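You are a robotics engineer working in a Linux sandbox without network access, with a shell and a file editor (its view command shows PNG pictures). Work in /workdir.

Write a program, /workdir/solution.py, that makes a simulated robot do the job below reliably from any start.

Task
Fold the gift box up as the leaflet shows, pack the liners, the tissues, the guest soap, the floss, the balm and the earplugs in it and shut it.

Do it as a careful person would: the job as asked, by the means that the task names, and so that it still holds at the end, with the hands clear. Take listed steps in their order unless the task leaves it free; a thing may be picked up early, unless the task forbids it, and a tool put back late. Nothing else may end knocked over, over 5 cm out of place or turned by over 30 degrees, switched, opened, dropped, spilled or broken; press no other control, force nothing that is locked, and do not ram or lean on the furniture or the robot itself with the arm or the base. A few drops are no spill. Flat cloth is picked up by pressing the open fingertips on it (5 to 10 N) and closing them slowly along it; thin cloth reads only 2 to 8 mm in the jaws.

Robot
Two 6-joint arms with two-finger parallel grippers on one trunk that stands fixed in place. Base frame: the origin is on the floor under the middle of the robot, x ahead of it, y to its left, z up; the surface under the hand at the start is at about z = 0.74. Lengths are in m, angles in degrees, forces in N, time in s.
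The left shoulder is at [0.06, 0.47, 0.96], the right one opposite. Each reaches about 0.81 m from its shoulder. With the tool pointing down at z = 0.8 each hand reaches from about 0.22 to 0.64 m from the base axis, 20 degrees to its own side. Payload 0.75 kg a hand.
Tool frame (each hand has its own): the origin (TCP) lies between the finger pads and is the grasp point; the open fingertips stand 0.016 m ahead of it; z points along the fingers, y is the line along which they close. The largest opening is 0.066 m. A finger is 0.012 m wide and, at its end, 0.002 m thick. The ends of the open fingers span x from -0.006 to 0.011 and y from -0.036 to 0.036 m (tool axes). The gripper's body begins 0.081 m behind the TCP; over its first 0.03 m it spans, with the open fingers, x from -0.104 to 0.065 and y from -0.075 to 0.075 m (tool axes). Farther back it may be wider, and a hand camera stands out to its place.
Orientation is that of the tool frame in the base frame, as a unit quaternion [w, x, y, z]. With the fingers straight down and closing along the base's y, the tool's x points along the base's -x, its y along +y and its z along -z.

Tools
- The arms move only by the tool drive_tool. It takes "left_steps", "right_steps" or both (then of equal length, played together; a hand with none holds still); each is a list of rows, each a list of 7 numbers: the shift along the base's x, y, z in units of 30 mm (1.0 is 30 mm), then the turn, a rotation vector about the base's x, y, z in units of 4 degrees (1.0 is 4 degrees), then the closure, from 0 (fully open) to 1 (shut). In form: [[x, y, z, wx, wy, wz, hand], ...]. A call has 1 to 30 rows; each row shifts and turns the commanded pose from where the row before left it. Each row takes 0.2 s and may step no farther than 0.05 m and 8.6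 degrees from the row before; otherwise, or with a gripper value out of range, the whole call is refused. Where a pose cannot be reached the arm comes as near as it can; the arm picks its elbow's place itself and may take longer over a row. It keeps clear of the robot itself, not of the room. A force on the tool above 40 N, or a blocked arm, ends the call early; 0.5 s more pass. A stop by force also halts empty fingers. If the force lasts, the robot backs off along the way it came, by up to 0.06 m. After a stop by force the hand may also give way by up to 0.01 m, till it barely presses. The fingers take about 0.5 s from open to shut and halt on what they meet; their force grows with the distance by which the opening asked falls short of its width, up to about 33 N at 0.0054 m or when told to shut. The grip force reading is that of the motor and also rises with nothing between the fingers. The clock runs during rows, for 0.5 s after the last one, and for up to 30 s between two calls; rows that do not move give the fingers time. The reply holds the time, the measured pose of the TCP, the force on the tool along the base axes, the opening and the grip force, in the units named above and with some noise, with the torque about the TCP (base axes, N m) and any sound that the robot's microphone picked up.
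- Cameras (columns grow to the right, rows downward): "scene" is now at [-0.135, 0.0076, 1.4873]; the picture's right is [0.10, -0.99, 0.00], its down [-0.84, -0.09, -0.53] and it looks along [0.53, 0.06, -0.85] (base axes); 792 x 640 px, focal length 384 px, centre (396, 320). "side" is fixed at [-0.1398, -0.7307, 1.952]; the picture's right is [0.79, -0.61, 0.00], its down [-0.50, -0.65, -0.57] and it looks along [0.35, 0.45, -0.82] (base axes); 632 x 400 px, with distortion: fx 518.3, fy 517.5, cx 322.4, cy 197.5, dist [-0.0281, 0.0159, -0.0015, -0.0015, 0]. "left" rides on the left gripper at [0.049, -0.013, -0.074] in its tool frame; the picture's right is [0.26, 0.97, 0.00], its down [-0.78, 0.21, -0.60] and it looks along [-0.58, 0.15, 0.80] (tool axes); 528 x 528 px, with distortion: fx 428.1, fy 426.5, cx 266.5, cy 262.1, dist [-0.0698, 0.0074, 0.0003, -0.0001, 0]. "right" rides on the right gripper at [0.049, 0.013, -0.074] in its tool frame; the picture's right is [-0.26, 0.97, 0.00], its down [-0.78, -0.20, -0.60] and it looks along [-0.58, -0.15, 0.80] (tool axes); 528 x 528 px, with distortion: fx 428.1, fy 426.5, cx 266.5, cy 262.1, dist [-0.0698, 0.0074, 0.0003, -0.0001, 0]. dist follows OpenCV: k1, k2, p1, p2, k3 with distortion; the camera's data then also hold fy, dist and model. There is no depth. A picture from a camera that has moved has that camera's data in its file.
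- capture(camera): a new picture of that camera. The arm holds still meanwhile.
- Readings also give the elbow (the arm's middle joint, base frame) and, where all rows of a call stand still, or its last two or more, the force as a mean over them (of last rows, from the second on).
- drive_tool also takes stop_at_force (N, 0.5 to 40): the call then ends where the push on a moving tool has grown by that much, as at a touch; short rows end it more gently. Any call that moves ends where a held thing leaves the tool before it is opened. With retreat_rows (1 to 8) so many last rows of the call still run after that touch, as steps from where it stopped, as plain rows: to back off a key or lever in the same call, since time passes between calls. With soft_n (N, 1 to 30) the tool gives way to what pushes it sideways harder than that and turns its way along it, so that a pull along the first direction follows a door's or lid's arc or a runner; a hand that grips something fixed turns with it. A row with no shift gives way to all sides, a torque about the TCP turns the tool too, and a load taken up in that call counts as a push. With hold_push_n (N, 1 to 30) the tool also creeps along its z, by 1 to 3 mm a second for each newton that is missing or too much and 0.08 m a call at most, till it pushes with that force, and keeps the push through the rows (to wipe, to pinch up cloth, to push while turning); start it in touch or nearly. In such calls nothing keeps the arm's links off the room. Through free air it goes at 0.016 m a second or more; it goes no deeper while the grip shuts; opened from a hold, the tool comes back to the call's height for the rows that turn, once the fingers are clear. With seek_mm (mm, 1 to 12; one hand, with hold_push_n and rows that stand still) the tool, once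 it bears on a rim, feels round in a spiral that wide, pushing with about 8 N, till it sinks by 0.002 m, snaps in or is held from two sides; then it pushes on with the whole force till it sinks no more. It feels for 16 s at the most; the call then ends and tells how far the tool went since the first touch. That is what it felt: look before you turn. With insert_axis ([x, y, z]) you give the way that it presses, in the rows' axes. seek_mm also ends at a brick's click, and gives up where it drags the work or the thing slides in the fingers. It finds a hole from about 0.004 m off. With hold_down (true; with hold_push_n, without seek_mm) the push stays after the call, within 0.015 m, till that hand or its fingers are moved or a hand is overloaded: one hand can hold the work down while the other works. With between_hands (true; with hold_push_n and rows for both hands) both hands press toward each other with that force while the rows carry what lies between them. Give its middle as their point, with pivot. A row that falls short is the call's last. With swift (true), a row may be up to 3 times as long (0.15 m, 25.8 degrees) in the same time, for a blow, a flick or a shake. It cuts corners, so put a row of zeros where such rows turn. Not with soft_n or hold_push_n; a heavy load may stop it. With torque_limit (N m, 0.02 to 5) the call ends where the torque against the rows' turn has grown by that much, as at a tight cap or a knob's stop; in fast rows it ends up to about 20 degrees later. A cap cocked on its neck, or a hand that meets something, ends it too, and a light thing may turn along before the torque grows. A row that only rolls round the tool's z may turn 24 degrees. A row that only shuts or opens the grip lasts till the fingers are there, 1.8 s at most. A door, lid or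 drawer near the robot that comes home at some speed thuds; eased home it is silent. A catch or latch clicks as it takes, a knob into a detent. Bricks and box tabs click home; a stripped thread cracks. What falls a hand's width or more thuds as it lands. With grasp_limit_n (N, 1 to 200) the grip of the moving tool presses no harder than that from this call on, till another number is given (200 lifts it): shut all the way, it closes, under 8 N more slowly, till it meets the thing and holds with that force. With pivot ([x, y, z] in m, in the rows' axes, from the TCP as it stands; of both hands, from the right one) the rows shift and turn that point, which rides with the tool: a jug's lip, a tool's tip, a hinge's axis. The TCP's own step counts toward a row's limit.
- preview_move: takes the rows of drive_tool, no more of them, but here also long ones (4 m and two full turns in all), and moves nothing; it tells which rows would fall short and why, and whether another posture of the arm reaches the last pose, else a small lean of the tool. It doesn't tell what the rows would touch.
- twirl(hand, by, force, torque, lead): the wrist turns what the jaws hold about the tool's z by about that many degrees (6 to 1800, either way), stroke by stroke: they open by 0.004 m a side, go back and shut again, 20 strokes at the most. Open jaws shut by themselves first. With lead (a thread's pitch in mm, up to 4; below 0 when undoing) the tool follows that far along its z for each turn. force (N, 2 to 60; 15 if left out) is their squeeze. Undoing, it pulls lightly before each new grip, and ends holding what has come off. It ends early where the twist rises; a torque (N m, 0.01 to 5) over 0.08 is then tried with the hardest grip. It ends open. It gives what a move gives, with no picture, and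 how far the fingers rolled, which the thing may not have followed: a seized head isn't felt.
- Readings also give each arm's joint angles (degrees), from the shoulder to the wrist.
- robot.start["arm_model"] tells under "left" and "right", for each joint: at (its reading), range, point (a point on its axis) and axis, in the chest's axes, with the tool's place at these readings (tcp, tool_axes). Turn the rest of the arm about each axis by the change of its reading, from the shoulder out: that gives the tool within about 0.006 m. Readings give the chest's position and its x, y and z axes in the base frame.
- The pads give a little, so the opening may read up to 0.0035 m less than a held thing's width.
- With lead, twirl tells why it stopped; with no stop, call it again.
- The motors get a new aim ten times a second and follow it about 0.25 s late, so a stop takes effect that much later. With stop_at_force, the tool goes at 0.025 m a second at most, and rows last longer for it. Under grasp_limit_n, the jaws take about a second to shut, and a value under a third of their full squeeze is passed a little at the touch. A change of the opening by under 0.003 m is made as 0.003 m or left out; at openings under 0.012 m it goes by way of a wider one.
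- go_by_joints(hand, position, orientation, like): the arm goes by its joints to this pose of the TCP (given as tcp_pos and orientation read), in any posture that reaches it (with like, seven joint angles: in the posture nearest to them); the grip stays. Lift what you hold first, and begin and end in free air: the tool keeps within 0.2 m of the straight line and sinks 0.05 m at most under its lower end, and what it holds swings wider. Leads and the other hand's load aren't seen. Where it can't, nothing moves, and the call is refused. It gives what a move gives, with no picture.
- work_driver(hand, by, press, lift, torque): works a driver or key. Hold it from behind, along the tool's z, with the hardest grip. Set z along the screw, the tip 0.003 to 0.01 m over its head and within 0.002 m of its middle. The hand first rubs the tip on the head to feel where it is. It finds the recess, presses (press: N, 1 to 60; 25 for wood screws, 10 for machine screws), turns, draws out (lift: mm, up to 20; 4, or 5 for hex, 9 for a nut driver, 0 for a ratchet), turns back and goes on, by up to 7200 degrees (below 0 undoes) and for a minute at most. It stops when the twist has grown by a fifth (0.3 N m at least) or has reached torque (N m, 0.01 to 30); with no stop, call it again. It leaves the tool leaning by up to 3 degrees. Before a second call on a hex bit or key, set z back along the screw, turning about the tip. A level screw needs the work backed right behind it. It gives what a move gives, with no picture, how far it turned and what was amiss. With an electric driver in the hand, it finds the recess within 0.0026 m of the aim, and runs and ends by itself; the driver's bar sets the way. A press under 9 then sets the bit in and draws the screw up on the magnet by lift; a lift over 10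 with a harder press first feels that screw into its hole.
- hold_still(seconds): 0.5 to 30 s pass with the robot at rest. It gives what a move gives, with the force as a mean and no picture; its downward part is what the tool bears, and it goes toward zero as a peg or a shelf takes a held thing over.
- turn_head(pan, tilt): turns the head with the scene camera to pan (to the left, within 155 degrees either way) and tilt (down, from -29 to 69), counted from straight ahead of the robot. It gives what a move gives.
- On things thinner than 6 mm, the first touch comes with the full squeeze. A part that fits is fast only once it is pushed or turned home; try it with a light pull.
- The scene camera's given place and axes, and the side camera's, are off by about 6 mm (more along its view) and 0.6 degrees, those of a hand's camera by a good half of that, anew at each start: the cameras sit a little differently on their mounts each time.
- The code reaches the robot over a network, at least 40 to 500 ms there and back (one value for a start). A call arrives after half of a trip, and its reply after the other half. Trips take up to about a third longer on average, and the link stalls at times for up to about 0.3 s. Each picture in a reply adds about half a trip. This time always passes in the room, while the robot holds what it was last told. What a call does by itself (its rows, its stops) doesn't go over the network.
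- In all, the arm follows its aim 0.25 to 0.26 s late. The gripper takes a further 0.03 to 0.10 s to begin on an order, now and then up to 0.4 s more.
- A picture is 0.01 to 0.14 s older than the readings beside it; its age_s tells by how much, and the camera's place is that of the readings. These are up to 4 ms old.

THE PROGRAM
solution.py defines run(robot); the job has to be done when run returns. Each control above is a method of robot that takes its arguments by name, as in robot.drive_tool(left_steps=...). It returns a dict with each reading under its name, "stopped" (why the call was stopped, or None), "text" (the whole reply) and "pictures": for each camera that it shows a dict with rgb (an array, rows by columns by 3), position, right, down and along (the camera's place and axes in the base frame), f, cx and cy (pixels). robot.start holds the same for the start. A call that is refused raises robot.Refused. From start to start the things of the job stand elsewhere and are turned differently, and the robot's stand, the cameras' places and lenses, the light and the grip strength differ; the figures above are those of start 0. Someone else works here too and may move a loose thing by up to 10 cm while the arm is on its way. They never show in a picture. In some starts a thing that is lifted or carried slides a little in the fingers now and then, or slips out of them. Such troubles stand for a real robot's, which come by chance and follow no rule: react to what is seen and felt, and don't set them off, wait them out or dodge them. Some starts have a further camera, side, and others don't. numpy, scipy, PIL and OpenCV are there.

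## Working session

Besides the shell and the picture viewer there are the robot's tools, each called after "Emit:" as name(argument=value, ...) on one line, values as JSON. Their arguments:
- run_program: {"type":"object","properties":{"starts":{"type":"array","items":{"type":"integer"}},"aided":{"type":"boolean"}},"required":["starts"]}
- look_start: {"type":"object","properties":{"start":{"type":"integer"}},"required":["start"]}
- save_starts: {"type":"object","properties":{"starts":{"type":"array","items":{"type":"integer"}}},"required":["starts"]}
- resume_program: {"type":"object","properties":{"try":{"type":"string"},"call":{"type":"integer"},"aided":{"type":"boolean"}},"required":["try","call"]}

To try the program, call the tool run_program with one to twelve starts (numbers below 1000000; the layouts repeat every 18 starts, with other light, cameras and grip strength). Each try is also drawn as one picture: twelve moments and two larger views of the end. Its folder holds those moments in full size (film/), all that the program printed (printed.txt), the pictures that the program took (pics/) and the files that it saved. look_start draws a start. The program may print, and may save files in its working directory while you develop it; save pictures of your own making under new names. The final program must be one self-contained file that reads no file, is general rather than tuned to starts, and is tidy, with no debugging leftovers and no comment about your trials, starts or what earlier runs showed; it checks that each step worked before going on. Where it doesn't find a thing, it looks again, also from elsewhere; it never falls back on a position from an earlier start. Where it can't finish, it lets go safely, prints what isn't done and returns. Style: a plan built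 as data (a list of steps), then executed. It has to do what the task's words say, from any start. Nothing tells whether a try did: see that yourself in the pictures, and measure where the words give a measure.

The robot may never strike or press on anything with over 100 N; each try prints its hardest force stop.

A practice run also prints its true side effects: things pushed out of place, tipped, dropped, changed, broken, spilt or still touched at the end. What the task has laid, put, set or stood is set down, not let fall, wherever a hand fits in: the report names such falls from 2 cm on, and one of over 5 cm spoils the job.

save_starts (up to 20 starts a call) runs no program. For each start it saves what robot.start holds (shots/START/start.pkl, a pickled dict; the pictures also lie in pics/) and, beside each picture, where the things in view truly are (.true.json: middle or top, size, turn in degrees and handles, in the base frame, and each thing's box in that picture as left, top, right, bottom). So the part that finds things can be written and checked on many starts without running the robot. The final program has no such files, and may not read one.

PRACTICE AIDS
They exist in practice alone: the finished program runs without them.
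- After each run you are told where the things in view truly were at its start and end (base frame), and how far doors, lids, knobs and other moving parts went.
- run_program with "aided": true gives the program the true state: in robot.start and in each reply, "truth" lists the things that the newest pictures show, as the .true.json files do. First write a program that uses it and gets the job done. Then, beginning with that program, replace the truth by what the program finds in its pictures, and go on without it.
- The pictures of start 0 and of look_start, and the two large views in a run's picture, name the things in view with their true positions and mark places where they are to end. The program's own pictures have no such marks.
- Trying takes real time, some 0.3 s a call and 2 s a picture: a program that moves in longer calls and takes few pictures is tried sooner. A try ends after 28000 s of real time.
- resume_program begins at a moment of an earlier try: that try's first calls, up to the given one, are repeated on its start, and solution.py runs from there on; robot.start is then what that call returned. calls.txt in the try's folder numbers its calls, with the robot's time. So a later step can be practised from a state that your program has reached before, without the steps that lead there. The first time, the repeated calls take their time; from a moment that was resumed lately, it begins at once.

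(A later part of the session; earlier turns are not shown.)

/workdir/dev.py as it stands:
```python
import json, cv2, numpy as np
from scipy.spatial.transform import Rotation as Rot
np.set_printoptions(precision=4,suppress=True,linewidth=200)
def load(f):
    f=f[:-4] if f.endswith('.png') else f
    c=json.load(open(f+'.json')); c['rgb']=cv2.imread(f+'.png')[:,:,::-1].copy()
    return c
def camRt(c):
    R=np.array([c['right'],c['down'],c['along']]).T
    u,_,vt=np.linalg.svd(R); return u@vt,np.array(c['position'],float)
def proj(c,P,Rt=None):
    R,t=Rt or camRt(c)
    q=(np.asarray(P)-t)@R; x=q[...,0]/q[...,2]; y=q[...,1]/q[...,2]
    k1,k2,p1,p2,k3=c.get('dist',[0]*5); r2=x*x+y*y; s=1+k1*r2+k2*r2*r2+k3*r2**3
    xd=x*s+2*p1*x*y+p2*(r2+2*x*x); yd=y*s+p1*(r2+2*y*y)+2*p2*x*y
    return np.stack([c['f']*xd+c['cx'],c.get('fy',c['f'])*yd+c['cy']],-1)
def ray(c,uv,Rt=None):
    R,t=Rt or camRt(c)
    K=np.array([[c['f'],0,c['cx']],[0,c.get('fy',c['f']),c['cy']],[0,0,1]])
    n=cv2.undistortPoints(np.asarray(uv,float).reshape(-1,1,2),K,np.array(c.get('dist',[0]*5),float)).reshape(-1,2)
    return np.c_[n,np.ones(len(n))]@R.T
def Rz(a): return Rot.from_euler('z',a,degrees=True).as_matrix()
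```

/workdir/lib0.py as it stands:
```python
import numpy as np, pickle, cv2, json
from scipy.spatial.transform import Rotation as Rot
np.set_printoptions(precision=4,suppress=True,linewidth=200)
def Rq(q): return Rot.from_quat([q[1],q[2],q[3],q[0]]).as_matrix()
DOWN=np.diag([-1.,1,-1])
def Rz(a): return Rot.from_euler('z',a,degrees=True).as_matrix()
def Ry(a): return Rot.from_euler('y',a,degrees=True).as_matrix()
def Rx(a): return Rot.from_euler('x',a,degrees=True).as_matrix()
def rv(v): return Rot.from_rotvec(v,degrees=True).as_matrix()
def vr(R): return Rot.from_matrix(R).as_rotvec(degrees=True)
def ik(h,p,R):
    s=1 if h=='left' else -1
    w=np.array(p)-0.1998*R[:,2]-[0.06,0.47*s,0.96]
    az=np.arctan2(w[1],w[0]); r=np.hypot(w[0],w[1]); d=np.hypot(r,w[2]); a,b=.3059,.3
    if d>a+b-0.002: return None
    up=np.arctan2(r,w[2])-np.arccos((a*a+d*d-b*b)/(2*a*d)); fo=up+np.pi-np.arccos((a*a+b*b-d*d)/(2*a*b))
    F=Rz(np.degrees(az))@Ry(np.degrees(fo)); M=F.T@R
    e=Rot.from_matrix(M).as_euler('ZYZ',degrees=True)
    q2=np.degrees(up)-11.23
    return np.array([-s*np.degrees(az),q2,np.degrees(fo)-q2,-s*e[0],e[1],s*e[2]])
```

Emit:
run_program(starts=[16,6,13], aided=true)

```text
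start 16: the program ran to its end; ended at 142 s after 92 calls; force stops 0; side effects: none; picture: runs/003_start16/film.png
truly, at the start (base frame, m): gift box middle [0.339, -0.138, 0.741], turned -178.0 degrees; liners middle [0.446, 0.136, 0.757], turned -178.0 degrees; gift box inside top [0.339, -0.139, 0.743], turned -178.0 degrees; tissues middle [0.365, 0.212, 0.757], turned -174.0 degrees; guest soap middle [0.444, 0.214, 0.754], turned 178.0 degrees; floss middle [0.29, 0.132, 0.752], turned 87.0 degrees; balm middle [0.368, 0.134, 0.753], turned 102.0 degrees; earplugs middle [0.288, 0.21, 0.756], turned -176.0 degrees; gift box front wall middle [0.336, -0.036, 0.741], turned to -0.0 degrees (shut 90.0, open 0.0); gift box wall top middle [0.336, -0.008, 0.741], turned to -0.0 degrees (shut 90.0, open 0.0); gift box inner wall middle [0.335, 0.02, 0.741], turned to -0.0 degrees (shut 90.0, open 0.0); gift box left front ear middle [0.463, -0.032, 0.741], turned to -0.0 degrees (shut 90.0, open 0.0); goods tray middle [0.367, 0.173, 0.746], turned 92.0 degrees; gift box right front ear middle [0.21, -0.039, 0.741], turned to -0.0 degrees (shut 90.0, open 0.0); gift box left side middle [0.466, -0.134, 0.741], turned to 0.0 degrees (shut 90.0, open 0.0); gift box right side middle [0.213, -0.141, 0.741], turned to 0.0 degrees (shut 90.0, open 0.0)
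truly, at the end (base frame, m): gift box middle [0.339, -0.138, 0.741], turned -178.0 degrees; liners middle [0.446, 0.136, 0.757], turned -178.0 degrees; gift box inside top [0.339, -0.139, 0.743], turned -178.0 degrees; tissues middle [0.365, 0.212, 0.757], turned -174.0 degrees; guest soap middle [0.444, 0.214, 0.754], turned 178.0 degrees; floss middle [0.29, 0.132, 0.752], turned 87.0 degrees; balm middle [0.368, 0.134, 0.753], turned 102.0 degrees; earplugs middle [0.288, 0.21, 0.756], turned -176.0 degrees; goods tray middle [0.367, 0.173, 0.746], turned 92.0 degrees; gift box lid flap middle [0.347, -0.428, 0.741], turned to 0.0 degrees (shut 90.0, open 0.0); folded yellow t-shirt middle [0.608, 0.628, 0.778], turned -89.0 degrees; gift box lid middle [0.345, -0.336, 0.741], turned to 0.0 degrees (shut 90.0, open 0.0); folded yellow t-shirt middle [0.612, 0.631, 0.758], turned -91.0 degrees; gift box left lid wing middle [0.461, -0.336, 0.741], turned to 0.0 degrees (shut 90.0, open 0.0); gift box right lid wing middle [0.229, -0.342, 0.741], turned to 0.0 degrees (shut 90.0, open 0.0); pile board middle [0.612, 0.63, 0.744], turned -90.0 degrees
truly, parts that move: gift box front wall turns from 90 (shut) to 0 (open) degrees: -0 at the start, -0 to -0 on the way, -0 at the end; gift box wall top turns from 90 (shut) to 0 (open) degrees: -0 at the start, -0 to -0 on the way, -0 at the end; gift box inner wall turns from 90 (shut) to 0 (open) degrees: -0 at the start, -0 to -0 on the way, -0 at the end; gift box left front ear turns from 90 (shut) to 0 (open) degrees: -0 at the start, -0 to -0 on the way, -0 at the end; gift box right front ear turns from 90 (shut) to 0 (open) degrees: -0 at the start, -0 to -0 on the way, -0 at the end; gift box left side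 turns from 90 (shut) to 0 (open) degrees: 0 at the start, 0 to 0 on the way, 0 at the end; gift box right side turns from 90 (shut) to 0 (open) degrees: 0 at the start, 0 to 0 on the way, 0 at the end; gift box back wall turns from 90 (shut) to 0 (open) degrees: -0 at the start, -0 to -0 on the way, -0 at the end
 -13.5]
left [0.326  0.1176 0.848 ] [-0.0034  0.0024 -0.0124] None [41.8551 29.0886 94.2971 28.1622 64.3345 63.2025] [41.6, 31.0, 0.0, 94.1, 28.8, 65.1, -63.4]
left [0.4433 0.0559 0.8451] [-0.0004  0.0024 -0.0025] None [35.3034 66.2364 28.6064 36.1717 99.2466 32.8957] [35.0, 65.5, 0.0, 30.9, 36.5, 98.3, -33.7]
left [0.3255 0.0109 0.8722] [-0.0002  0.0054 -0.0182] None [ 42.5568  42.4586  76.9821  56.0799  73.0385 -14.067 ] [42.3, 43.9, 0.0, 77.8, 55.7, 72.3, 13.9]
left [ 0.3866 -0.1014  0.8764] [ 0.0016  0.003  -0.0046] None [ 50.8548  61.5086  31.5627  34.7267  70.7053 -90.1618] [50.9, 61.8, 0.0, 31.2, 33.2, 71.2, 91.0]
left [ 0.347  -0.0123  0.9159] [ 0.0012  0.0043 -0.021 ] None [ 53.1842  42.9281  53.3362  17.4826  80.609  -23.8737] [52.8, 44.8, 0.0, 54.0, 17.6, 80.2, 24.1]
left [ 0.3545 -0.027   0.8521] [-0.0008  0.0045 -0.0173] None [61.3849 59.743  32.0301 -5.9084 91.5942 56.995 ] [60.7, 61.7, 0.0, 31.6, -4.5, 92.2, -57.2]
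left [ 0.3075 -0.0069  0.8693] [-0.0001  0.0049 -0.0192] None [ 58.5021  33.9961  78.4379  13.3027  56.0776 -10.0188] [58.3, 35.8, 0.0, 79.0, 13.2, 55.6, 9.7]
left [ 0.3341 -0.1098  0.8858] [ 0.0011  0.003  -0.002 ] None [ 61.9149  51.2602  44.7255  10.0509  63.3078 -86.6692] [62.1, 51.5, 0.0, 44.5, 8.5, 64.1, 87.5]
left [0.3297 0.0139 0.8822] [-0.0004  0.0028 -0.0185] None [ 47.7778  34.8944  79.2622  36.8629  62.9151 -29.9601] [48.0, 36.5, 0.0, 79.7, 36.0, 61.9, 30.7]
left [0.4338 0.0465 0.8926] [ 0.0005  0.0035 -0.0089] None [47.9277 50.679  41.5693  1.8239 89.1305 70.4369] [47.2, 52.6, 0.0, 39.7, 2.9, 91.1, -70.8]
left [0.4083 0.1378 0.9316] [ 0.0017 -0.0005 -0.0167] None [ 36.9123  42.6623  52.9491  16.9718 104.4513  64.0308] [36.5, 45.6, 0.0, 51.4, 17.9, 105.2, -64.3]
left [0.3554 0.0804 0.8654] [-0.0013  0.0052 -0.0136] None [49.0663 25.0364 94.8895 12.6881 47.0156 33.3793] [48.2, 26.5, 0.0, 95.2, 14.7, 47.4, -35.7]
left [0.3029 0.0906 0.8545] [-0.0002  0.005  -0.0116] None [ 56.4948  20.5232 104.1109   2.8981  43.0685  12.5643] [55.7, 21.9, 0.0, 104.4, 4.2, 43.1, -14.3]
left [0.3231 0.0515 0.8707] [-0.0007  0.0036  0.0001] None [52.8948 27.52   89.3486 15.2407 54.2578 29.0913] [52.5, 27.0, 0.0, 90.4, 15.9, 53.9, -30.1]
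left [0.4582 0.0908 0.8341] [-0.0008  0.0018  0.0006] None [37.3115 53.8786 48.7627 17.6258 84.7391 75.6168] [36.8, 54.3, 0.0, 48.1, 18.7, 86.0, -75.8]
left [0.3373 0.006  0.8799] [ 0.0011  0.0038 -0.0177] None [ 50.0551  37.9777  71.564   27.6733  66.8811 -28.3091] [49.9, 39.9, 0.0, 71.4, 27.1, 66.9, 28.6]

start 6: the program ran to its end; ended at 140 s after 92 calls; force stops 1, the hardest at 40 N; side effects: none; picture: runs/003_start6/film.png
truly, at the start (base frame, m): gift box middle [0.397, -0.096, 0.741], turned -159.0 degrees; liners middle [0.52, 0.298, 0.757], turned -101.0 degrees; gift box inside top [0.398, -0.097, 0.743], turned -159.0 degrees; tissues middle [0.43, 0.235, 0.757], turned -97.0 degrees; guest soap middle [0.444, 0.312, 0.754], turned -105.0 degrees; floss middle [0.492, 0.144, 0.752], turned 164.0 degrees; balm middle [0.506, 0.221, 0.753], turned 179.0 degrees; earplugs middle [0.415, 0.158, 0.756], turned -99.0 degrees; goods tray middle [0.468, 0.228, 0.746], turned 169.0 degrees; gift box front wall middle [0.361, 0.0, 0.741], turned to -0.0 degrees (shut 90.0, open 0.0); gift box wall top middle [0.351, 0.026, 0.741], turned to -0.0 degrees (shut 90.0, open 0.0); gift box inner wall middle [0.342, 0.052, 0.741], turned to -0.0 degrees (shut 90.0, open 0.0); gift box right front ear middle [0.243, -0.044, 0.741], turned to -0.0 degrees (shut 90.0, open 0.0); gift box right side middle [0.278, -0.14, 0.741], turned to 0.0 degrees (shut 90.0, open 0.0); gift box back wall middle [0.433, -0.191, 0.741], turned to -0.0 degrees (shut 90.0, open 0.0); gift box left front ear middle [0.48, 0.045, 0.741], turned to -0.0 degrees (shut 90.0, open 0.0)
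truly, at the end (base frame, m): gift box middle [0.397, -0.096, 0.741], turned -159.0 degrees; liners middle [0.52, 0.298, 0.757], turned -101.0 degrees; gift box inside top [0.398, -0.097, 0.743], turned -159.0 degrees; tissues middle [0.43, 0.235, 0.757], turned -97.0 degrees; guest soap middle [0.444, 0.312, 0.754], turned -105.0 degrees; floss middle [0.492, 0.144, 0.752], turned 164.0 degrees; balm middle [0.506, 0.221, 0.753], turned 179.0 degrees; earplugs middle [0.415, 0.158, 0.756], turned -99.0 degrees; goods tray middle [0.468, 0.228, 0.746], turned 169.0 degrees; gift box inner wall middle [0.342, 0.052, 0.741], turned to -0.0 degrees (shut 90.0, open 0.0); gift box wall top middle [0.351, 0.026, 0.741], turned to -0.0 degrees (shut 90.0, open 0.0); gift box left front ear middle [0.48, 0.045, 0.741], turned to -0.0 degrees (shut 90.0, open 0.0); gift box front wall middle [0.361, 0.0, 0.741], turned to -0.0 degrees (shut 90.0, open 0.0); gift box lid flap middle [0.499, -0.368, 0.741], turned to 0.0 degrees (shut 90.0, open 0.0); gift box right lid wing middle [0.359, -0.325, 0.741], turned to 0.0 degrees (shut 90.0, open 0.0)
truly, parts that move: gift box front wall turns from 90 (shut) to 0 (open) degrees: -0 at the start, -0 to -0 on the way, -0 at the end; gift box wall top turns from 90 (shut) to 0 (open) degrees: -0 at the start, -0 to -0 on the way, -0 at the end; gift box inner wall turns from 90 (shut) to 0 (open) degrees: -0 at the start, -0 to -0 on the way, -0 at the end; gift box right front ear turns from 90 (shut) to 0 (open) degrees: -0 at the start, -0 to -0 on the way, -0 at the end; gift box right side turns from 90 (shut) to 0 (open) degrees: 0 at the start, 0 to 0 on the way, 0 at the end; gift box back wall turns from 90 (shut) to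 0 (open) degrees: -0 at the start, -0 to -0 on the way, -0 at the end; gift box left front ear turns from 90 (shut) to 0 (open) degrees: -0 at the start, -0 to -0 on the way, -0 at the end; gift box left side turns from 90 (shut) to 0 (open) degrees: 0 at the start, 0 to 0 on the way, 0 at the end
34.8]
left [0.3349 0.0795 0.8702] [0.0046 0.0014 0.    ] None [43.8052 39.4508 72.5028 27.4403 83.886  28.5545] [43.3, 40.0, 0.0, 71.6, 27.5, 84.6, -28.6]
left [0.3531 0.0619 0.9043] [ 0.0028  0.0012 -0.0037] None [ 49.1529  47.4891  48.1043  13.3632 101.9033  18.4983] [48.6, 48.3, 0.0, 47.6, 13.9, 102.1, -18.6]
left [0.3487 0.143  0.848 ] [-0.0008  0.0019 -0.0163] None [37.5076 29.2749 93.9634 27.226  66.1539 66.6693] [37.3, 32.2, 0.0, 92.8, 27.2, 67.1, -66.2]
left [0.4755 0.1251 0.8451] [ 0.0003  0.0003 -0.006 ] None [27.9815 61.803  37.4447 33.8459 99.8147 41.4914] [27.9, 63.1, 0.0, 36.2, 34.0, 100.3, -41.1]
left [ 0.3172 -0.0072  0.9113] [ 0.0018  0.0008 -0.0049] None [ 61.7296  49.7523  40.0346  -0.1482  97.5101 -17.2723] [61.4, 50.0, 0.0, 40.5, 0.2, 96.9, 16.9]
left [0.3595 0.047  0.8722] [-0.0011  0.0006 -0.0163] None [ 36.986   43.0048  75.9202  53.9881  77.3199 -11.6214] [37.1, 45.3, 0.0, 74.9, 53.5, 77.6, 12.6]
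left [ 0.4303 -0.0426  0.8764] [ 0.0036  0.0018 -0.0076] None [ 43.7948  55.7277  42.9061  37.1777  70.3322 -80.668 ] [43.6, 57.0, 0.0, 41.6, 36.3, 70.7, 81.6]
left [0.3798 0.1075 0.8948] [ 0.0019  0.002  -0.0184] None [ 55.9444  19.4838 100.2562 -26.4148  44.1346  40.8651] [55.4, 22.2, 0.0, 99.2, -25.5, 44.7, -41.9]
left [0.3812 0.0046 0.9474] [ 0.0029 -0.0016 -0.0066] None [ 47.6332  55.8148  24.2121  23.1824 104.0104 -63.8303] [47.6, 61.1, 0.0, 15.1, 23.4, 108.3, 65.6]
left [0.3122 0.0913 0.8481] [ 0.0015  0.0034 -0.016 ] None [57.7255 27.0908 93.4609 -3.7529 57.5322 15.5819] [57.2, 29.6, 0.0, 92.7, -3.3, 58.1, -15.8]
left [0.3805 0.0582 0.9159] [ 0.0017  0.0016 -0.0043] None [ 45.4713  35.1661  67.2659  18.0327  77.0584 -14.5693] [45.2, 35.9, 0.0, 66.8, 18.0, 77.5, 14.4]
left [ 0.3848 -0.0509  0.8613] [ 0.0029  0.0019 -0.0075] None [ 57.3562  59.896   30.0033   2.1574  83.103  -78.4313] [57.1, 61.4, 0.0, 28.5, 2.0, 83.9, 78.3]
left [0.3985 0.0135 0.8521] [ 0.0018  0.0066 -0.0258] None [55.6257 54.7665 41.7396 -6.228  86.2806 62.2077] [55.0, 58.5, 0.0, 39.6, -6.1, 87.7, -62.5]
left [0.349  0.0524 0.8693] [ 0.0018  0.0035 -0.0198] None [50.384  29.6277 86.1366 15.5179 54.6984 -0.2893] [49.9, 32.5, 0.0, 84.9, 15.6, 55.8, -0.6]
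left [0.3103 0.0002 0.934 ] [ 0.0042  0.0006 -0.0049] None [ 46.3881  41.601   62.4455  45.7357  86.526  -22.6001] [46.2, 42.7, 0.0, 61.2, 45.1, 87.0, 23.0]
left [ 0.3745 -0.0455  0.8858] [ 0.0043  0.0051 -0.0053] None [ 54.8448  41.994   62.1144  13.7203  56.7866 -76.8741] [54.2, 42.7, 0.0, 61.6, 13.6, 57.8, 76.6]

start 13: the program ran to its end; ended at 165 s after 92 calls; force stops 0; side effects: none; picture: runs/003_start13/film.png
truly, at the start (base frame, m): gift box middle [0.351, -0.198, 0.741], turned -160.0 degrees; liners middle [0.334, 0.166, 0.757], turned -6.0 degrees; gift box inside top [0.352, -0.2, 0.743], turned -160.0 degrees; tissues middle [0.403, 0.08, 0.757], turned -2.0 degrees; guest soap middle [0.325, 0.088, 0.754], turned -10.0 degrees; floss middle [0.489, 0.149, 0.752], turned -101.0 degrees; balm middle [0.411, 0.157, 0.753], turned -86.0 degrees; earplugs middle [0.481, 0.072, 0.756], turned -4.0 degrees; goods tray middle [0.407, 0.119, 0.746], turned -96.0 degrees; gift box wall top middle [0.306, -0.076, 0.741], turned to -0.0 degrees (shut 90.0, open 0.0); gift box inner wall middle [0.297, -0.05, 0.741], turned to -0.0 degrees (shut 90.0, open 0.0); gift box front wall middle [0.316, -0.103, 0.741], turned to -0.0 degrees (shut 90.0, open 0.0); gift box right front ear middle [0.197, -0.146, 0.741], turned to -0.0 degrees (shut 90.0, open 0.0); gift box right side middle [0.232, -0.242, 0.741], turned to 0.0 degrees (shut 90.0, open 0.0); gift box left front ear middle [0.434, -0.058, 0.741], turned to -0.0 degrees (shut 90.0, open 0.0); gift box left side middle [0.47, -0.154, 0.741], turned to 0.0 degrees (shut 90.0, open 0.0)
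truly, at the end (base frame, m): gift box middle [0.351, -0.198, 0.741], turned -160.0 degrees; liners middle [0.334, 0.166, 0.757], turned -6.0 degrees; gift box inside top [0.352, -0.2, 0.743], turned -160.0 degrees; tissues middle [0.403, 0.08, 0.757], turned -2.0 degrees; guest soap middle [0.325, 0.088, 0.754], turned -10.0 degrees; floss middle [0.489, 0.149, 0.752], turned -101.0 degrees; balm middle [0.411, 0.157, 0.753], turned -86.0 degrees; earplugs middle [0.481, 0.072, 0.756], turned -4.0 degrees; goods tray middle [0.407, 0.119, 0.746], turned -96.0 degrees; gift box right lid wing middle [0.312, -0.427, 0.741], turned to 0.0 degrees (shut 90.0, open 0.0); gift box lid flap middle [0.451, -0.471, 0.741], turned to 0.0 degrees (shut 90.0, open 0.0); gift box lid middle [0.419, -0.384, 0.741], turned to 0.0 degrees (shut 90.0, open 0.0); gift box inner wall middle [0.297, -0.05, 0.741], turned to -0.0 degrees (shut 90.0, open 0.0); gift box wall top middle [0.306, -0.076, 0.741], turned to -0.0 degrees (shut 90.0, open 0.0); gift box right back ear middle [0.267, -0.337, 0.741], turned to 0.0 degrees (shut 90.0, open 0.0); gift box left front ear middle [0.434, -0.058, 0.741], turned to -0.0 degrees (shut 90.0, open 0.0)
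truly, parts that move: gift box wall top turns from 90 (shut) to 0 (open) degrees: -0 at the start, -0 to -0 on the way, -0 at the end; gift box inner wall turns from 90 (shut) to 0 (open) degrees: -0 at the start, -0 to -0 on the way, -0 at the end; gift box front wall turns from 90 (shut) to 0 (open) degrees: -0 at the start, -0 to -0 on the way, -0 at the end; gift box right front ear turns from 90 (shut) to 0 (open) degrees: -0 at the start, -0 to -0 on the way, -0 at the end; gift box right side turns from 90 (shut) to 0 (open) degrees: 0 at the start, 0 to 0 on the way, 0 at the end; gift box left front ear turns from 90 (shut) to 0 (open) degrees: -0 at the start, -0 to -0 on the way, -0 at the end; gift box left side turns from 90 (shut) to 0 (open) degrees: 0 at the start, 0 to 0 on the way, 0 at the end; gift box back wall turns from 90 (shut) to 0 (open) degrees: -0 at the start, -0 to -0 on the way, -0 at the end
0.0504  0.8693] [-0.0012  0.0068 -0.0234] None [ 61.2743  41.2697  65.241   11.8874  61.2901 -14.5162] [60.8, 43.0, 0.0, 66.5, 13.0, 60.5, 14.0]
left [ 0.3062 -0.0391  0.8822] [-0.0044  0.004  -0.0216] None [ 53.6335  39.9747  69.9856  35.5675  63.0909 -37.656 ] [53.9, 41.5, 0.0, 71.1, 35.1, 62.3, 38.0]
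left [0.3883 0.0668 0.9316] [-0.0013  0.0001 -0.0004] None [ 43.7599  53.7689  32.0928  20.1885 111.5167  53.942 ] [43.4, 54.7, 0.0, 30.8, 21.7, 112.8, -52.8]
left [0.3431 0.0433 0.8654] [-0.002   0.0059 -0.0171] None [53.2326 28.5751 88.8173 10.9799 48.7459 27.8542] [52.4, 30.4, 0.0, 89.2, 13.0, 49.2, -30.0]
left [0.3198 0.0007 0.8707] [-0.0003  0.0044  0.0003] None [56.7289 34.6531 76.8493 13.6718 58.5827 23.418 ] [56.2, 34.2, 0.0, 77.7, 14.7, 58.8, -24.5]
left [0.4297 0.0496 0.8341] [-0.0016  0.0012 -0.0005] None [42.2998 55.2648 46.0585 18.186  84.4921 70.5462] [42.0, 56.2, 0.0, 44.6, 19.2, 86.5, -70.3]
left [ 0.3154 -0.0407  0.8799] [-0.0022  0.0048 -0.0217] None [ 55.0414  43.1201  62.1053  26.6198  68.5497 -35.0134] [55.0, 44.7, 0.0, 63.3, 26.6, 67.7, 35.0]
left [0.3751 0.0387 0.8287] [-0.0015  0.0006  0.0022] None [44.0605 44.3145 70.603  29.5069 67.3886 47.631 ] [43.7, 44.2, 0.0, 70.7, 30.6, 68.1, -48.0]
left [ 0.3015 -0.1226  0.9884] [ 0.0003 -0.0005 -0.0004] None [  64.8102   52.4136   23.1351    9.8019   82.3473 -114.0582] [65.2, 55.1, 0.0, 17.8, 8.5, 85.5, 115.1]
left [ 0.3442 -0.1031  0.8721] [-0.0021  0.0014 -0.0008] None [ 54.3737  63.9022  25.8735  31.514   79.8897 -58.1289] [54.7, 61.7, 0.0, 30.1, 30.8, 77.6, 58.2]
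left [0.3021 0.0246 0.8504] [-0.0023  0.0043 -0.0148] None [62.0914 27.9579 93.214  -2.3217 42.2775 49.1734] [61.6, 30.0, 0.0, 92.3, -0.4, 44.1, -50.9]
left [0.3    0.0429 0.9327] [-0.0009  0.0007  0.0026] None [54.4299 38.8318 58.155  15.548  96.3676 42.1181] [54.1, 39.0, 0.0, 57.6, 16.5, 97.5, -42.2]
left [0.3786 0.0153 0.9325] [-0.0022  0.0016 -0.0157] None [ 40.6751  43.9348  57.0535  43.642   84.2085 -23.3921] [40.7, 45.1, 0.0, 58.0, 43.7, 83.7, 23.4]
left [ 0.3387 -0.0112  0.9504] [-0.0008  0.0011  0.001 ] None [ 50.9448  52.549   30.9966  26.411  102.4798 -18.6355] [50.7, 51.2, 0.0, 33.5, 27.0, 101.1, 18.7]
left [ 0.3099 -0.0286  0.8572] [-0.0026  0.0063 -0.0196] None [66.5823 42.1527 65.2065 -9.8482 65.6757 -2.1217] [66.1, 43.8, 0.0, 65.7, -8.5, 65.8, 1.3]
left [ 0.3895 -0.1389  0.8726] [-0.0003  0.0028 -0.0031] None [  56.03     59.0211   37.3434   24.7909   53.1335 -102.8744] [56.3, 58.7, 0.0, 38.0, 23.0, 53.2, 104.0]
```

```bash
cd /workdir; ls runs/003_start6; grep -n -i "force\|stop" runs/003_start6/printed.txt | head -3; cat > t3.py <<'E'
from dev import *
import pickle,sys
from lib0 import Rq,vr,rv
from scipy.optimize import least_squares
from scipy.ndimage import map_coordinates, gaussian_filter
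half=np.array([(0,-312.3),(80.8,-312.3),(92.5,-271),(98,-271),(98,-263),(139.5,-247.2),(139.5,-180),(133,-164),(123,-149),(111,-138.5),(98,-133),(98,-127.5),(103,-127.5),(103,-131),(140,-131),(150.1,-111),(150.1,-74),(152,-74),(152,74),(150.1,74),(150.1,113.7),(140,133.8),(105,133.8),(105,127.5),(99,127.5),(99,133),(96.1,182.3),(73.5,182.3),(72,185.3),(40,185.3),(38.5,182.3),(0,182.3)])/1e3
OUT=np.r_[half,half[-2:0:-1]*[-1,1]]
slot=np.array([(37.7,68.3),(37.7,72.8),(74.4,72.8),(74.4,68.3)])/1e3
P=[];N=[]
for poly in(OUT,slot,slot[::-1]*[-1,1]):
    for a,b in zip(poly,np.roll(poly,-1,0)):
        L=np.linalg.norm(b-a)
        if L<0.012 and poly is OUT: continue
        k=max(1,int(L/0.005)); d=(b-a)/L
        for t in (np.arange(k)+.5)/k:
            if L>.01 and min(t,1-t)*L<0.003: continue
            P.append(a+(b-a)*t); N.append([d[1],-d[0]])
P=np.c_[P,np.zeros(len(P))];N=np.c_[N,np.zeros(len(P))]
def fit(c,R0,t0,v=None):
    a=c['rgb'].astype(float); pink=gaussian_filter((a[...,0]-a[...,1])/(a.sum(2)+60)*300,0.7)
    dark=cv2.dilate((cv2.morphologyEx((a.max(2)<50).astype(np.uint8),cv2.MORPH_OPEN,np.ones((7,7),np.uint8))),np.ones((9,9),np.uint8))
    v=np.zeros(6) if v is None else v; Rt=lambda v:(Rot.from_rotvec(v[:3]).as_matrix()@R0,t0+v[3:])
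    for rad in(50,40,30,20,12,8,5,3,2,2):
        u=proj(c,P,Rt(v)); nn=proj(c,P+N*1e-4,Rt(v))-u; nn/=np.linalg.norm(nn,axis=1)[:,None]
        s=np.arange(-rad-1,rad+1.01,.25); q=u[:,None]+nn[:,None]*s[None,:,None]
        val=map_coordinates(pink,[q[...,1],q[...,0]],order=1,mode='nearest'); gr=-(val[:,4:]-val[:,:-4])
        gr*=map_coordinates(dark,[q[:,2:-2,1],q[:,2:-2,0]],order=0,cval=1)==0
        k=gr.argmax(1)
        w=np.clip(gr-gr.max(1)[:,None]*.6,0,None)*(np.abs(np.arange(gr.shape[1])[None]-k[:,None])<6); off=(w*s[2:-2]).sum(1)/(w.sum(1)+1e-9)
        ok=(u>6).all(1)&(u<521).all(1)&(gr.max(1)>4)
        o=u+nn*off[:,None]
        f=lambda v:np.r_[((proj(c,P[ok],Rt(v))-o[ok])*nn[ok]).sum(1),v[:3]*rad*2,v[3:]*rad*10]
        r=least_squares(f,v,loss='cauchy',f_scale=max(.3,rad/5),x_scale=[1,1,1,.2,.2,.2]); v=r.x
    return Rt(v),ok.sum(),np.median(np.abs(r.fun)),(P[ok],o[ok],nn[ok])
if __name__=='__main__':
  for st in sys.argv[1:]:
    D=pickle.load(open(f'runs/{st}/calib.pkl','rb')); b=D['T']['gift box']; B=Rz(b['yaw']-180); cb=np.array([*b['centre'][:2],.7415])
    for e in D['log']:
        c=e['pic']; R,t=camRt(c); h=e['h']
        (R1,t1),n,res,e['obs']=fit(c,B.T@R,B.T@(t-cb)); R1=B@R1; t1=B@t1+cb
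        p=np.array(e['r'][h+'_tcp_pos']); Rr=Rq(e['r'][h+'_orientation'])
        dR=R1@R.T; p1=t1+dR@(p-t)
        e['true']=(p1,dR@Rr); e['q']=(n,res); c.pop('rgb')
        if st==sys.argv[1]: print(h[0],n,'%.2f'%res,np.round(vr(dR),1),np.round(Rr.T@vr(dR),1),np.round((p1-p)*1e3,1),np.round(e['r'][h+'_joint angles']))
    pickle.dump(D,open(f'cal_{st}.pkl','wb'))
E
python3 t3.py 003_start16 003_start6 003_start13
```

```text
calib.pkl
calls.txt
film
film.png
pics
printed.txt
solution.py
19:right [ 0.3637 -0.0293  0.87  ] [ 0.0838 -0.0937  0.0364] stopped in row 9 (right hand): the force on the tool passed its limit at 40 N (the readings are from after the stop); the commanded pose is now the measured one [ 37.9667  46.0231  71.2278  55.3083  77.8159 -62.6705] [32.6, 67.8, 0.0, 12.7, 29.9, 122.8, -30.6]
r 82 0.14 [-3.5  0.2 -2.3] [ 2.4 -0.1  3.5] [ 1.9 -6.  -6. ] [ 50.  54.   0.  38.  18. 101.  59.]
r 84 0.13 [-1.4  1.7 -1.8] [1.8 0.4 2.2] [ 3.8 -1.9 -8.4] [ 52.  17.   0. 105.  13.  40.  66.]
r 86 0.10 [-1.7  0.9 -2.7] [-1.4  1.4  2.7] [ 3.2  4.9 -7.8] [ 38.  24.   0.  84.   1.  69. -74.]
r 80 0.11 [-3.1  2.1 -0.2] [ 2.4 -1.   2.8] [-5.4 -4.9 -7.5] [43. 37.  0. 83. 44. 75. 81.]
r 99 0.13 [-2.2  1.  -2.3] [ 1.5 -1.2  2.7] [ 1.  -6.7 -6.8] [ 59.  38.   0.  67.  13.  69. 109.]
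r 66 0.15 [-1.5 -2.1 -3.1] [ 2.  -0.   3.5] [ 8.5 -3.1 -1.9] [ 64.  49.   0.  60. -15.  89.  44.]
r 72 0.10 [-1.   2.4 -1.3] [1.9 0.3 2.2] [-0.7 -0.3 -9.4] [51. 27.  0. 96. 23. 33. 80.]
r 77 0.12 [-4.   1.6 -1. ] [2.5 1.1 3.4] [ 1.5 -3.  -8.8] [36. 44.  0. 61. 31. 97. 32.]
r 155 0.15 [-1.8  0.6 -3. ] [ 1.2 -1.5  3.1] [ 2.3 -7.1 -6.7] [ 57.  35.   0.  58.   4.  79. 110.]
r 65 0.09 [-3.  -0.3 -3. ] [2.4 0.1 3.5] [ 3.9 -2.8 -6.7] [52. 41.  0. 59.  8. 87. 42.]
r 74 0.11 [-1.9 -2.1 -3.7] [1.  1.3 4.4] [ 2.3 -2.8 -2. ] [ 59.  68.   0.  12. -11. 124.  -7.]
r 76 0.11 [-3.3  2.2 -0.5] [2.4 1.5 2.8] [-0.4 -1.2 -9. ] [40. 32.  0. 86. 38. 76. 26.]
r 163 0.13 [-0.2 -0.2 -3.2] [-0.6 -1.4  2.9] [ 2.4 -5.2 -6.1] [ 67.  31.   0.  76. -18.  59. 162.]
r 138 0.12 [-3.8  3.3  1.4] [1.6 3.  4. ] [-0.8  3.8 -7.8] [ 14.  45.   0.  74.  50. 106. -12.]
r 85 0.12 [-1.5  2.8 -0.7] [ 1.7 -1.6  2.3] [ -7.    1.5 -10. ] [ 38.  25.   0.  89.  39.  51. 114.]
r 72 0.10 [-1.5  3.4  0.1] [1.7 2.2 2.5] [-1.8  3.4 -7.7] [ 30.  21.   0. 109.  54.  58.   8.]
r 92 0.13 [-4.1  0.8 -2.2] [1.2 2.3 4. ] [ 2.4  0.  -7.8] [ 34.  47.   0.  35.  22. 119.  -8.]
r 123 0.13 [-4.9  1.5 -0.4] [-0.   3.   4.1] [ 0.5  3.4 -6.7] [ 24.  54.   0.  48.  28. 120. -39.]
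r 68 0.11 [-1.1  3.2 -0.1] [ 2.1 -1.6  2.2] [-8.9  2.7 -7.7] [ 43.  24.   0. 103.  52.  44. 112.]
r 70 0.13 [-1.7  2.8 -0.8] [ 2.3 -0.8  2.3] [ -3.6  -0.5 -10.3] [47. 29.  0. 88. 35. 49. 96.]
r 112 0.12 [-2.1  1.7 -1.8] [-0.  -2.   2.6] [-5.4 -3.5 -7.8] [ 48.  15.   0.  89.  24.  64. 153.]
r 137 0.14 [-1.9  2.1 -1.7] [ 0.1 -2.1  2.5] [-6.6 -0.6 -9.3] [ 42.  19.   0.  81.  26.  62. 149.]
l 110 0.16 [ 4.7 -4.  -1.9] [-6.   2.2  0.8] [ 2.7 -8.2 -6.6] [ 46.  43.   0.  58.  13.  88. -14.]
l 121 0.16 [ 3.1 -4.8 -2.3] [-5.5  0.5  2.6] [  4.1 -11.5  -4.4] [61. 44.  0. 60.  0. 73. -0.]
l 131 0.16 [ 4.3 -4.7 -0.3] [-4.1 -4.8 -1.2] [  4.6  -6.7 -21.4] [ 50.  53.   0.  33.  39. 104.  56.]
l 153 0.14 [ 4.8 -3.6 -2.3] [-5.   4.  -0.9] [ -0.5  -7.2 -12.1] [ 41.  34.   0.  70.  24. 102. -33.]
l 58 0.70 [ 4.2 -5.2  1.3] [-6.4  0.6 -2.2] [-45.9  -4.9 -13.8] [ 48.  38.   0.  74.  29.  82. -25.]
l 89 0.13 [ 4.1 -4.3 -1. ] [-5.5  2.2 -0.8] [  3.9  -9.4 -10.4] [ 53.  50.   0.  44.  15. 102. -14.]
l 128 0.17 [ 4.4 -2.5 -4.8] [-1.4  6.   3.3] [-0.8 -0.9 -4.1] [ 42.  31.   0.  94.  29.  65. -63.]
l 135 0.12 [ 5.5 -2.9 -1.3] [-4.6  4.2 -0.9] [ -3.1  -8.2 -12.8] [ 35.  66.   0.  31.  36.  98. -34.]
l 64 0.18 [ 3.9 -2.9 -3.9] [-5.9 -0.5  1.9] [ -4.1  -1.9 -20.9] [42. 44.  0. 78. 56. 72. 14.]
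l 53 0.12 [ 4.3 -4.9 -0.9] [-0.4 -6.1  2.4] [  3.1  -0.4 -18.5] [51. 62.  0. 31. 33. 71. 91.]
l 74 0.13 [ 3.7 -5.2 -1.9] [-5.8 -2.5  2.1] [  5.7  -6.2 -12.1] [53. 45.  0. 54. 18. 80. 24.]
l 45 0.17 [ 2.6 -5.2 -0.9] [-3.4  4.7  0.3] [-2.9 -7.  -5.2] [ 61.  62.   0.  32.  -4.  92. -57.]
l 102 0.18 [ 3.2 -4.2 -3.4] [-4.7 -0.1  4.1] [ 3.6 -9.2 -6.6] [58. 36.  0. 79. 13. 56. 10.]
l 68 0.12 [ 3.3 -5.6 -1.4] [-0.6 -5.7  3.5] [ 7.3 -3.5 -8.4] [62. 52.  0. 44.  8. 64. 88.]
l 79 0.15 [ 4.1 -4.4 -3.5] [-5.3 -2.7  3.6] [  0.6  -2.6 -15.8] [48. 36.  0. 80. 36. 62. 31.]
l 143 0.22 [ 4.8 -3.8 -1.1] [-1.1  6.1  0.6] [-2.9 -7.6 -4.1] [ 47.  53.   0.  40.   3.  91. -71.]
l 161 0.18 [ 4.9 -3.3 -1.6] [-2.2  5.7 -0.9] [-4.1 -6.9 -8.9] [ 36.  46.   0.  51.  18. 105. -64.]
l 154 0.22 [ 4.  -3.4 -4. ] [-3.1  3.3  4.8] [-4.9 -9.  -3.5] [ 48.  26.   0.  95.  15.  47. -36.]
l 151 0.16 [ 3.  -3.7 -4.6] [-3.6  1.4  5.4] [ -0.4 -11.4  -4.5] [ 56.  22.   0. 104.   4.  43. -14.]
l 155 0.19 [ 3.6 -3.9 -3.7] [-3.7  3.   4.4] [-1.2 -9.  -7. ] [ 52.  27.   0.  90.  16.  54. -30.]
l 149 0.20 [ 5.  -2.9 -2.2] [-0.6  6.1  1.1] [-4.9 -5.  -6.9] [ 37.  54.   0.  48.  19.  86. -76.]
l 74 0.14 [ 3.9 -4.2 -3.1] [-5.3 -2.2  3.1] [  3.6  -4.  -12.4] [50. 40.  0. 71. 27. 67. 29.]
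```

```bash
cd /workdir; cat > kin.py <<'E'
from lib0 import *
def chain(h,q):
    """joint points, axes and tool pose for the six angles q"""
    s=1 if h=='left' else -1
    p=np.array([.06,.47*s,.96]); R=Rz(-s*q[0]); P=[p,p]; A=[np.array([0,0,-s*1.]),R[:,1]]
    R=R@Ry(q[1]); p=p+R@[.0596,0,.3]; P.append(p); A.append(R[:,1])
    R=R@Ry(q[2]); P.append(p+R[:,2]*.2); A.append(-s*R[:,2]); p=p+R[:,2]*.3
    R=R@Rz(-s*q[3]); P.append(p); A.append(R[:,1])
    R=R@Ry(q[4]); P.append(p+R[:,2]*.105); A.append(-s*R[:,2]); R=R@Rz(-s*q[5])
    return np.array(P),np.array(A),p+R[:,2]*.1998,R
def q6(r,h): return np.delete(np.array(r[h+'_joint angles']),2)
def grav(P,A,p,R):
    M=[(1,.79,P[1]+(P[2]-P[1])*.7),(2,.32,P[2]+(P[4]-P[2])*.35),(3,.41,P[2]+(P[4]-P[2])*.85),(4,.115,P[4]+R[:,2]*.05),(5,.55,P[4]+R[:,2]*.115-R[:,0]*.0)]
    return np.array([sum(A[j]@np.cross(c-P[j],[0,0,-9.81*m]) for k,m,c in M if k>=j) for j in range(6)])
E
cat > t4.py <<'E'
from dev import *
from kin import *
import sys
from scipy.optimize import least_squares
for st in ('003_start16','003_start6','003_start13'):
  D=pickle.load(open(f'cal_{st}.pkl','rb')); b=D['T']['gift box']
  for h in('right','left'):
    E=[e for e in D['log'] if e['h']==h and e['q'][1]<.3 and e['q'][0]>50]
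    fk=[]
    for e in E:
        e['p']=np.array(e['r'][h+'_tcp_pos']); e['R']=Rq(e['r'][h+'_orientation']); e['ch']=chain(h,q6(e['r'],h)); e['g']=grav(*e['ch'])
        Rc,tc=camRt(e['pic']); e['mR']=e['R'].T@Rc; e['mt']=e['R'].T@(tc-e['p']); fk.append(np.r_[(e['ch'][2]-e['p'])*1e3,vr(e['ch'][3]@e['R'].T)])
    if st[-2:]=='16': print('fk',np.mean(fk,0),np.std(fk,0),'mount',np.mean([e['mt'] for e in E],0),np.std([e['mt'] for e in E],0))
    def res(x,mode):
        B=Rz(b['yaw']-180+x[0]); cb=np.array([*b['centre'][:2],.7415])+[x[1]*1e-3,x[2]*1e-3,0]; out=[]
        for e in E:
            P,A,_,_=e['ch']; dq=x[3:9]+x[9:15]*e['g']+(x[21:27]*np.tanh(e['g']/0.05) if mode else 0); p,R=e['p'],e['R']
            for j in range(5,-1,-1):
                Q=rv(A[j]*dq[j]); p=P[j]+Q@(p-P[j]); R=Q@R
            Rc=R@rv(x[15:18])@e['mR']; tc=p+R@(e['mt']+x[18:21]*1e-3)
            Pp,o,nn=e['obs']; out.append(((proj(e['pic'],Pp@B.T+cb,(Rc,tc))-o)*nn).sum(1))
        return out
    for mode in(0,1):
        r=least_squares(lambda x:np.r_[np.concatenate(res(x,mode)),x[:3]*3,x[3:15]*.1,x[15:18]*3,x[18:21]*.3,x[21:]*.3],np.zeros(27),loss='soft_l1',f_scale=1.)
        x=r.x; print(st,h,mode,'rms',np.round([np.median(np.abs(a)) for a in res(x,mode)],1)); print('   box',x[:3].round(2),'off',x[3:9].round(2),'flex',x[10:14].round(2),'cam',x[15:18].round(2),x[18:21].round(1),'bl',x[22:26].round(2))
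E
python3 t4.py
```

```text
fk [-0.0009 -0.0495  0.0279  0.0145  0.0155  0.0511] [0.2991 0.3102 0.2758 0.0647 0.0648 0.0601] mount [ 0.0488  0.0123 -0.0741] [0.0006 0.0004 0.0003]
003_start16 right 0 rms [0.6 0.3 0.3 0.4 0.4 0.6 0.4 0.3 0.2 0.3 0.8 0.7 0.6 0.3 0.4 0.5 0.3 0.3 0.5 0.3 0.3 0.2]
   box [-0.68 -1.72 -1.82] off [ 0.36  0.95 -1.15 -1.46  2.15  4.18] flex [-0.05  0.01  0.19  0.36] cam [-0.13  0.19  0.14] [-5.6 -2.1  5.8] bl [0. 0. 0. 0.]
003_start16 right 1 rms [0.5 0.3 0.3 0.4 0.2 0.6 0.4 0.3 0.2 0.2 0.8 0.4 0.6 0.2 0.5 0.5 0.3 0.2 0.3 0.2 0.3 0.2]
   box [-0.65 -1.65 -1.8 ] off [ 0.37  0.89 -1.09 -1.46  2.18  4.11] flex [-0.06  0.02  0.22  0.64] cam [-0.1   0.23  0.22] [-5.8 -1.9  5.7] bl [ 0.1  -0.12  0.   -0.07]
fk [-0.0186  0.0269 -0.1278  0.0099  0.0367 -0.0694] [0.2435 0.2377 0.4084 0.0711 0.0861 0.0657] mount [ 0.0492 -0.0131 -0.0741] [0.0002 0.0004 0.0002]
003_start16 left 0 rms [0.2 0.3 0.5 0.4 0.4 0.4 0.7 0.5 0.8 0.3 0.3 0.5 0.3 0.3 0.6 0.3 0.4 0.3 0.7 0.3]
   box [-0.34 -0.14  7.61] off [ 1.47  0.99 -0.44 -5.99 -0.14  0.33] flex [-0.06  0.22  0.09  0.05] cam [ 0.11 -0.16  0.11] [-7.1 -2.2 -0.7] bl [0. 0. 0. 0.]
003_start16 left 1 rms [0.2 0.3 0.5 0.4 0.4 0.4 0.6 0.6 0.9 0.3 0.3 0.5 0.3 0.3 0.6 0.2 0.4 0.4 0.7 0.3]
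   box [-0.35 -0.14  7.44] off [ 1.48  0.88 -0.37 -5.99 -0.13  0.34] flex [-0.06  0.2   0.06 -0.1 ] cam [ 0.09 -0.16  0.11] [-7.1 -2.3 -0.7] bl [ 0.1  -0.04  0.    0.03]
003_start6 right 0 rms [ 0.6  0.4  0.8  0.4  0.4  0.5  0.4  0.4  0.7  0.4  0.7  0.3  0.6  0.4  0.4  1.   5.8  0.3 13.   0.7  9.1]
   box [-0.74 -2.39 -0.99] off [ 0.04  0.52  0.71 -1.76  1.96 -1.47] flex [ 0.01 -0.4  -0.13  0.6 ] cam [-0.02  0.14 -0.19] [1.6 1.5 2.1] bl [0. 0. 0. 0.]
003_start6 right 1 rms [ 0.6  0.4  0.9  0.3  0.4  0.5  0.5  0.3  0.6  0.3  0.6  0.4  0.9  0.4  0.4  0.8  5.8  0.4 12.9  0.6  8.7]
   box [-0.69 -2.39 -1.01] off [ 0.04  0.39  0.65 -1.76  1.99 -1.51] flex [ 0.   -0.39  0.07  1.33] cam [-0.03  0.18 -0.15] [1.3 1.4 2.9] bl [ 0.04  0.07  0.   -0.14]
003_start6 left 0 rms [0.6 0.2 0.7 0.2 0.2 0.3 0.3 0.4 0.6 0.4 0.5 0.4 0.3 0.3 1.  0.9 0.2 0.4 0.5 0.3 0.3 0.4]
   box [-1.25  0.31 -5.15] off [-0.27 -0.18 -0.01  2.92 -1.84  1.65] flex [ 0.01  0.02  0.18 -0.05] cam [-0.26 -0.3   0.13] [-0.9  1.5  2.6] bl [0. 0. 0. 0.]
003_start6 left 1 rms [0.6 0.2 0.6 0.2 0.2 0.3 0.3 0.4 0.6 0.4 0.5 0.5 0.3 0.3 1.1 0.9 0.2 0.4 0.4 0.3 0.3 0.3]
   box [-1.26  0.31 -5.05] off [-0.27 -0.14 -0.01  2.92 -1.84  1.62] flex [0.   0.03 0.19 0.07] cam [-0.26 -0.31  0.11] [-0.9  1.5  2.6] bl [-0.02 -0.   -0.   -0.03]
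003_start13 right 0 rms [0.4 0.4 0.4 0.2 0.4 0.4 1.1 0.3 0.3 0.3 0.2 0.3 0.2 0.2 0.2 0.2 0.2 0.2 0.4 0.4 0.5 0.4]
   box [0.51 4.48 0.39] off [ 1.02 -0.06  0.02 -2.13 -1.29  0.37] flex [ 0.04 -0.1   0.58  0.53] cam [ 0.03  0.09 -0.03] [-3.4 -0.2 -0.7] bl [0. 0. 0. 0.]
003_start13 right 1 rms [0.3 0.4 0.4 0.1 0.4 0.4 1.  0.3 0.3 0.3 0.2 0.2 0.2 0.2 0.2 0.2 0.2 0.2 0.6 0.4 0.6 0.3]
   box [0.53 4.28 0.38] off [ 1.04 -0.13  0.08 -2.14 -1.28  0.38] flex [ 0.04 -0.12  0.65  0.74] cam [ 0.04  0.09 -0.02] [-3.4 -0.1 -0.6] bl [-0.01  0.01 -0.01 -0.04]
003_start13 left 0 rms [0.2 0.2 0.4 0.2 0.2 0.3 0.5 0.2 0.2 0.6 0.5 0.3 0.4 0.6 0.3 0.3 0.5 0.3 0.2 0.2]
   box [-0.42  0.19 -2.43] off [ 2.12  0.14  0.11 -4.1  -1.77 -1.88] flex [ 0.02 -0.12  0.36  0.15] cam [0.28 0.17 0.05] [ 0.3 -2.4 -1. ] bl [0. 0. 0. 0.]
003_start13 left 1 rms [0.2 0.2 0.3 0.2 0.2 0.3 0.4 0.2 0.2 0.6 0.5 0.3 0.4 0.7 0.3 0.3 0.5 0.3 0.2 0.2]
   box [-0.42  0.19 -2.48] off [ 2.12  0.11  0.15 -4.1  -1.77 -1.88] flex [ 0.02 -0.14  0.33  0.04] cam [0.27 0.17 0.05] [ 0.3 -2.4 -1. ] bl [0.01 0.02 0.01 0.02]
```

```bash
cd /workdir; cat > t5.py <<'E'
from kin import *
def ik6(h,p,R):
    q=ik(h,p,R); q[5]*=-1; return q
for st in ('003_start16','003_start6','003_start13'):
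  D=pickle.load(open(f'cal_{st}.pkl','rb'))
  for h in('right','left'):
    E=[e for e in D['log'] if e['h']==h]; X=[];Y=[];G=[]
    for a,e in zip(E,E[1:]):
        if e['r']['stopped']: break
        (p0,R0),(p1,R1)=a['cmd'],e['cmd']; w=vr(R1@R0.T)
        Q=[ik(h,p0+(p1-p0)*t,rv(w*t)@R0) for t in np.linspace(0,1,30)]
        if any(q is None for q in Q): continue
        Q=np.array(Q); Q[:,5]*=-1; z=np.zeros(6)
        for d in np.diff(Q,axis=0): z=np.clip(z+d,-1,1)
        qr=ik6(h,np.array(e['r'][h+'_tcp_pos']),Rq(e['r'][h+'_orientation']))
        X.append(z); Y.append(qr-Q[-1]); G.append(grav(*chain(h,qr)))
    X,Y,G=map(np.array,(X,Y,G)); s=''
    for j in range(6):
        A=np.c_[X[:,j],np.ones(len(X))]; c=np.linalg.lstsq(A,Y[:,j],rcond=None)[0]; s+=' | %.2f %.2f (%.2f)'%(*c,np.std(A@c-Y[:,j]))
    print(st[4:],h[0],s)
    if st[-2:]=='16' and h=='left': print(np.c_[X[:,1],G[:,1],Y[:,1],X[:,2],G[:,2],Y[:,2],X[:,4],G[:,4],Y[:,4]].round(2))
E
python3 t5.py
```

```text
start16 r  | 0.39 -0.61 (5.32) | 1.25 -4.72 (9.07) | -2.24 7.56 (13.81) | -3.51 1.05 (14.29) | 1.31 -7.32 (16.61) | 0.01 27.98 (26.39)
start16 l  | -0.08 -0.32 (0.29) | -1.04 0.81 (0.58) | -0.29 0.28 (0.90) | -0.20 0.26 (0.94) | -0.09 0.07 (0.77) | -0.11 -0.15 (0.74)
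[[ 0.48  8.04 -1.12  0.38  3.26  1.63 -1.    0.04 -0.66]
 [-1.    8.44  2.03  1.    3.18 -0.09 -0.59 -0.08  0.02]
 [-1.    7.08  1.81  1.    2.92 -0.29 -1.   -0.29  0.39]
 [ 1.    7.39 -0.16  1.    2.93  0.03 -1.   -0.18  0.33]
 [ 1.    8.22 -0.66 -1.    3.12  1.03  1.   -0.18 -0.66]
 [-1.    6.56  1.89  1.    2.63 -0.16 -1.   -0.15  0.63]
 [ 1.    8.83 -0.66 -1.    3.14  2.04  1.   -0.15 -0.83]
 [-1.    7.6   1.41  1.    2.8   0.9  -1.   -0.24 -0.81]
 [ 1.    9.09  0.39 -1.    3.5  -0.52  1.    0.15  0.6 ]
 [-1.    8.13  1.77  1.    3.29  0.72  0.19  0.01 -0.44]
 [ 0.01  8.83  2.    1.    3.24 -0.64 -1.   -0.06  0.68]
 [-1.    7.4   1.74  1.    3.13  0.6  -1.    0.11 -0.58]
 [ 1.    8.71  0.04 -1.    3.53  0.01  1.    0.23  0.57]
 [-1.    7.36  1.53  1.    3.04  0.59  1.   -0.03 -1.21]
 [-0.7   8.52  1.99  1.    3.27 -2.   -1.   -0.04  2.07]
 [-1.    7.93  2.96  1.    3.03 -1.51  1.   -0.25  0.78]
 [-1.    6.53  1.45  1.    2.95  0.42 -1.    0.12  0.24]
 [-1.    5.98  1.27  1.    2.8   0.4  -1.    0.13 -0.15]
 [ 1.    6.67 -0.61 -1.    3.06  1.09  1.    0.09 -0.45]
 [ 1.    8.46  0.45 -1.    3.14 -0.67  1.   -0.1   1.31]
 [-1.    7.68  1.87  1.    3.13 -0.09 -1.   -0.01 -0.07]]
start6 r  | -0.16 -0.28 (0.42) | -1.26 0.09 (0.70) | -0.42 0.39 (1.51) | -0.58 0.36 (1.12) | 0.03 0.80 (1.32) | -0.18 0.21 (0.89)Traceback (most recent call last):
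  File "/workdir/t5.py", line 15, in <module>
    qr=ik6(h,np.array(e['r'][h+'_tcp_pos']),Rq(e['r'][h+'_orientation']))
  File "/workdir/t5.py", line 3, in ik6
    q=ik(h,p,R); q[5]*=-1; return q
                 ~^^^
TypeError: 'NoneType' object is not subscriptable
```

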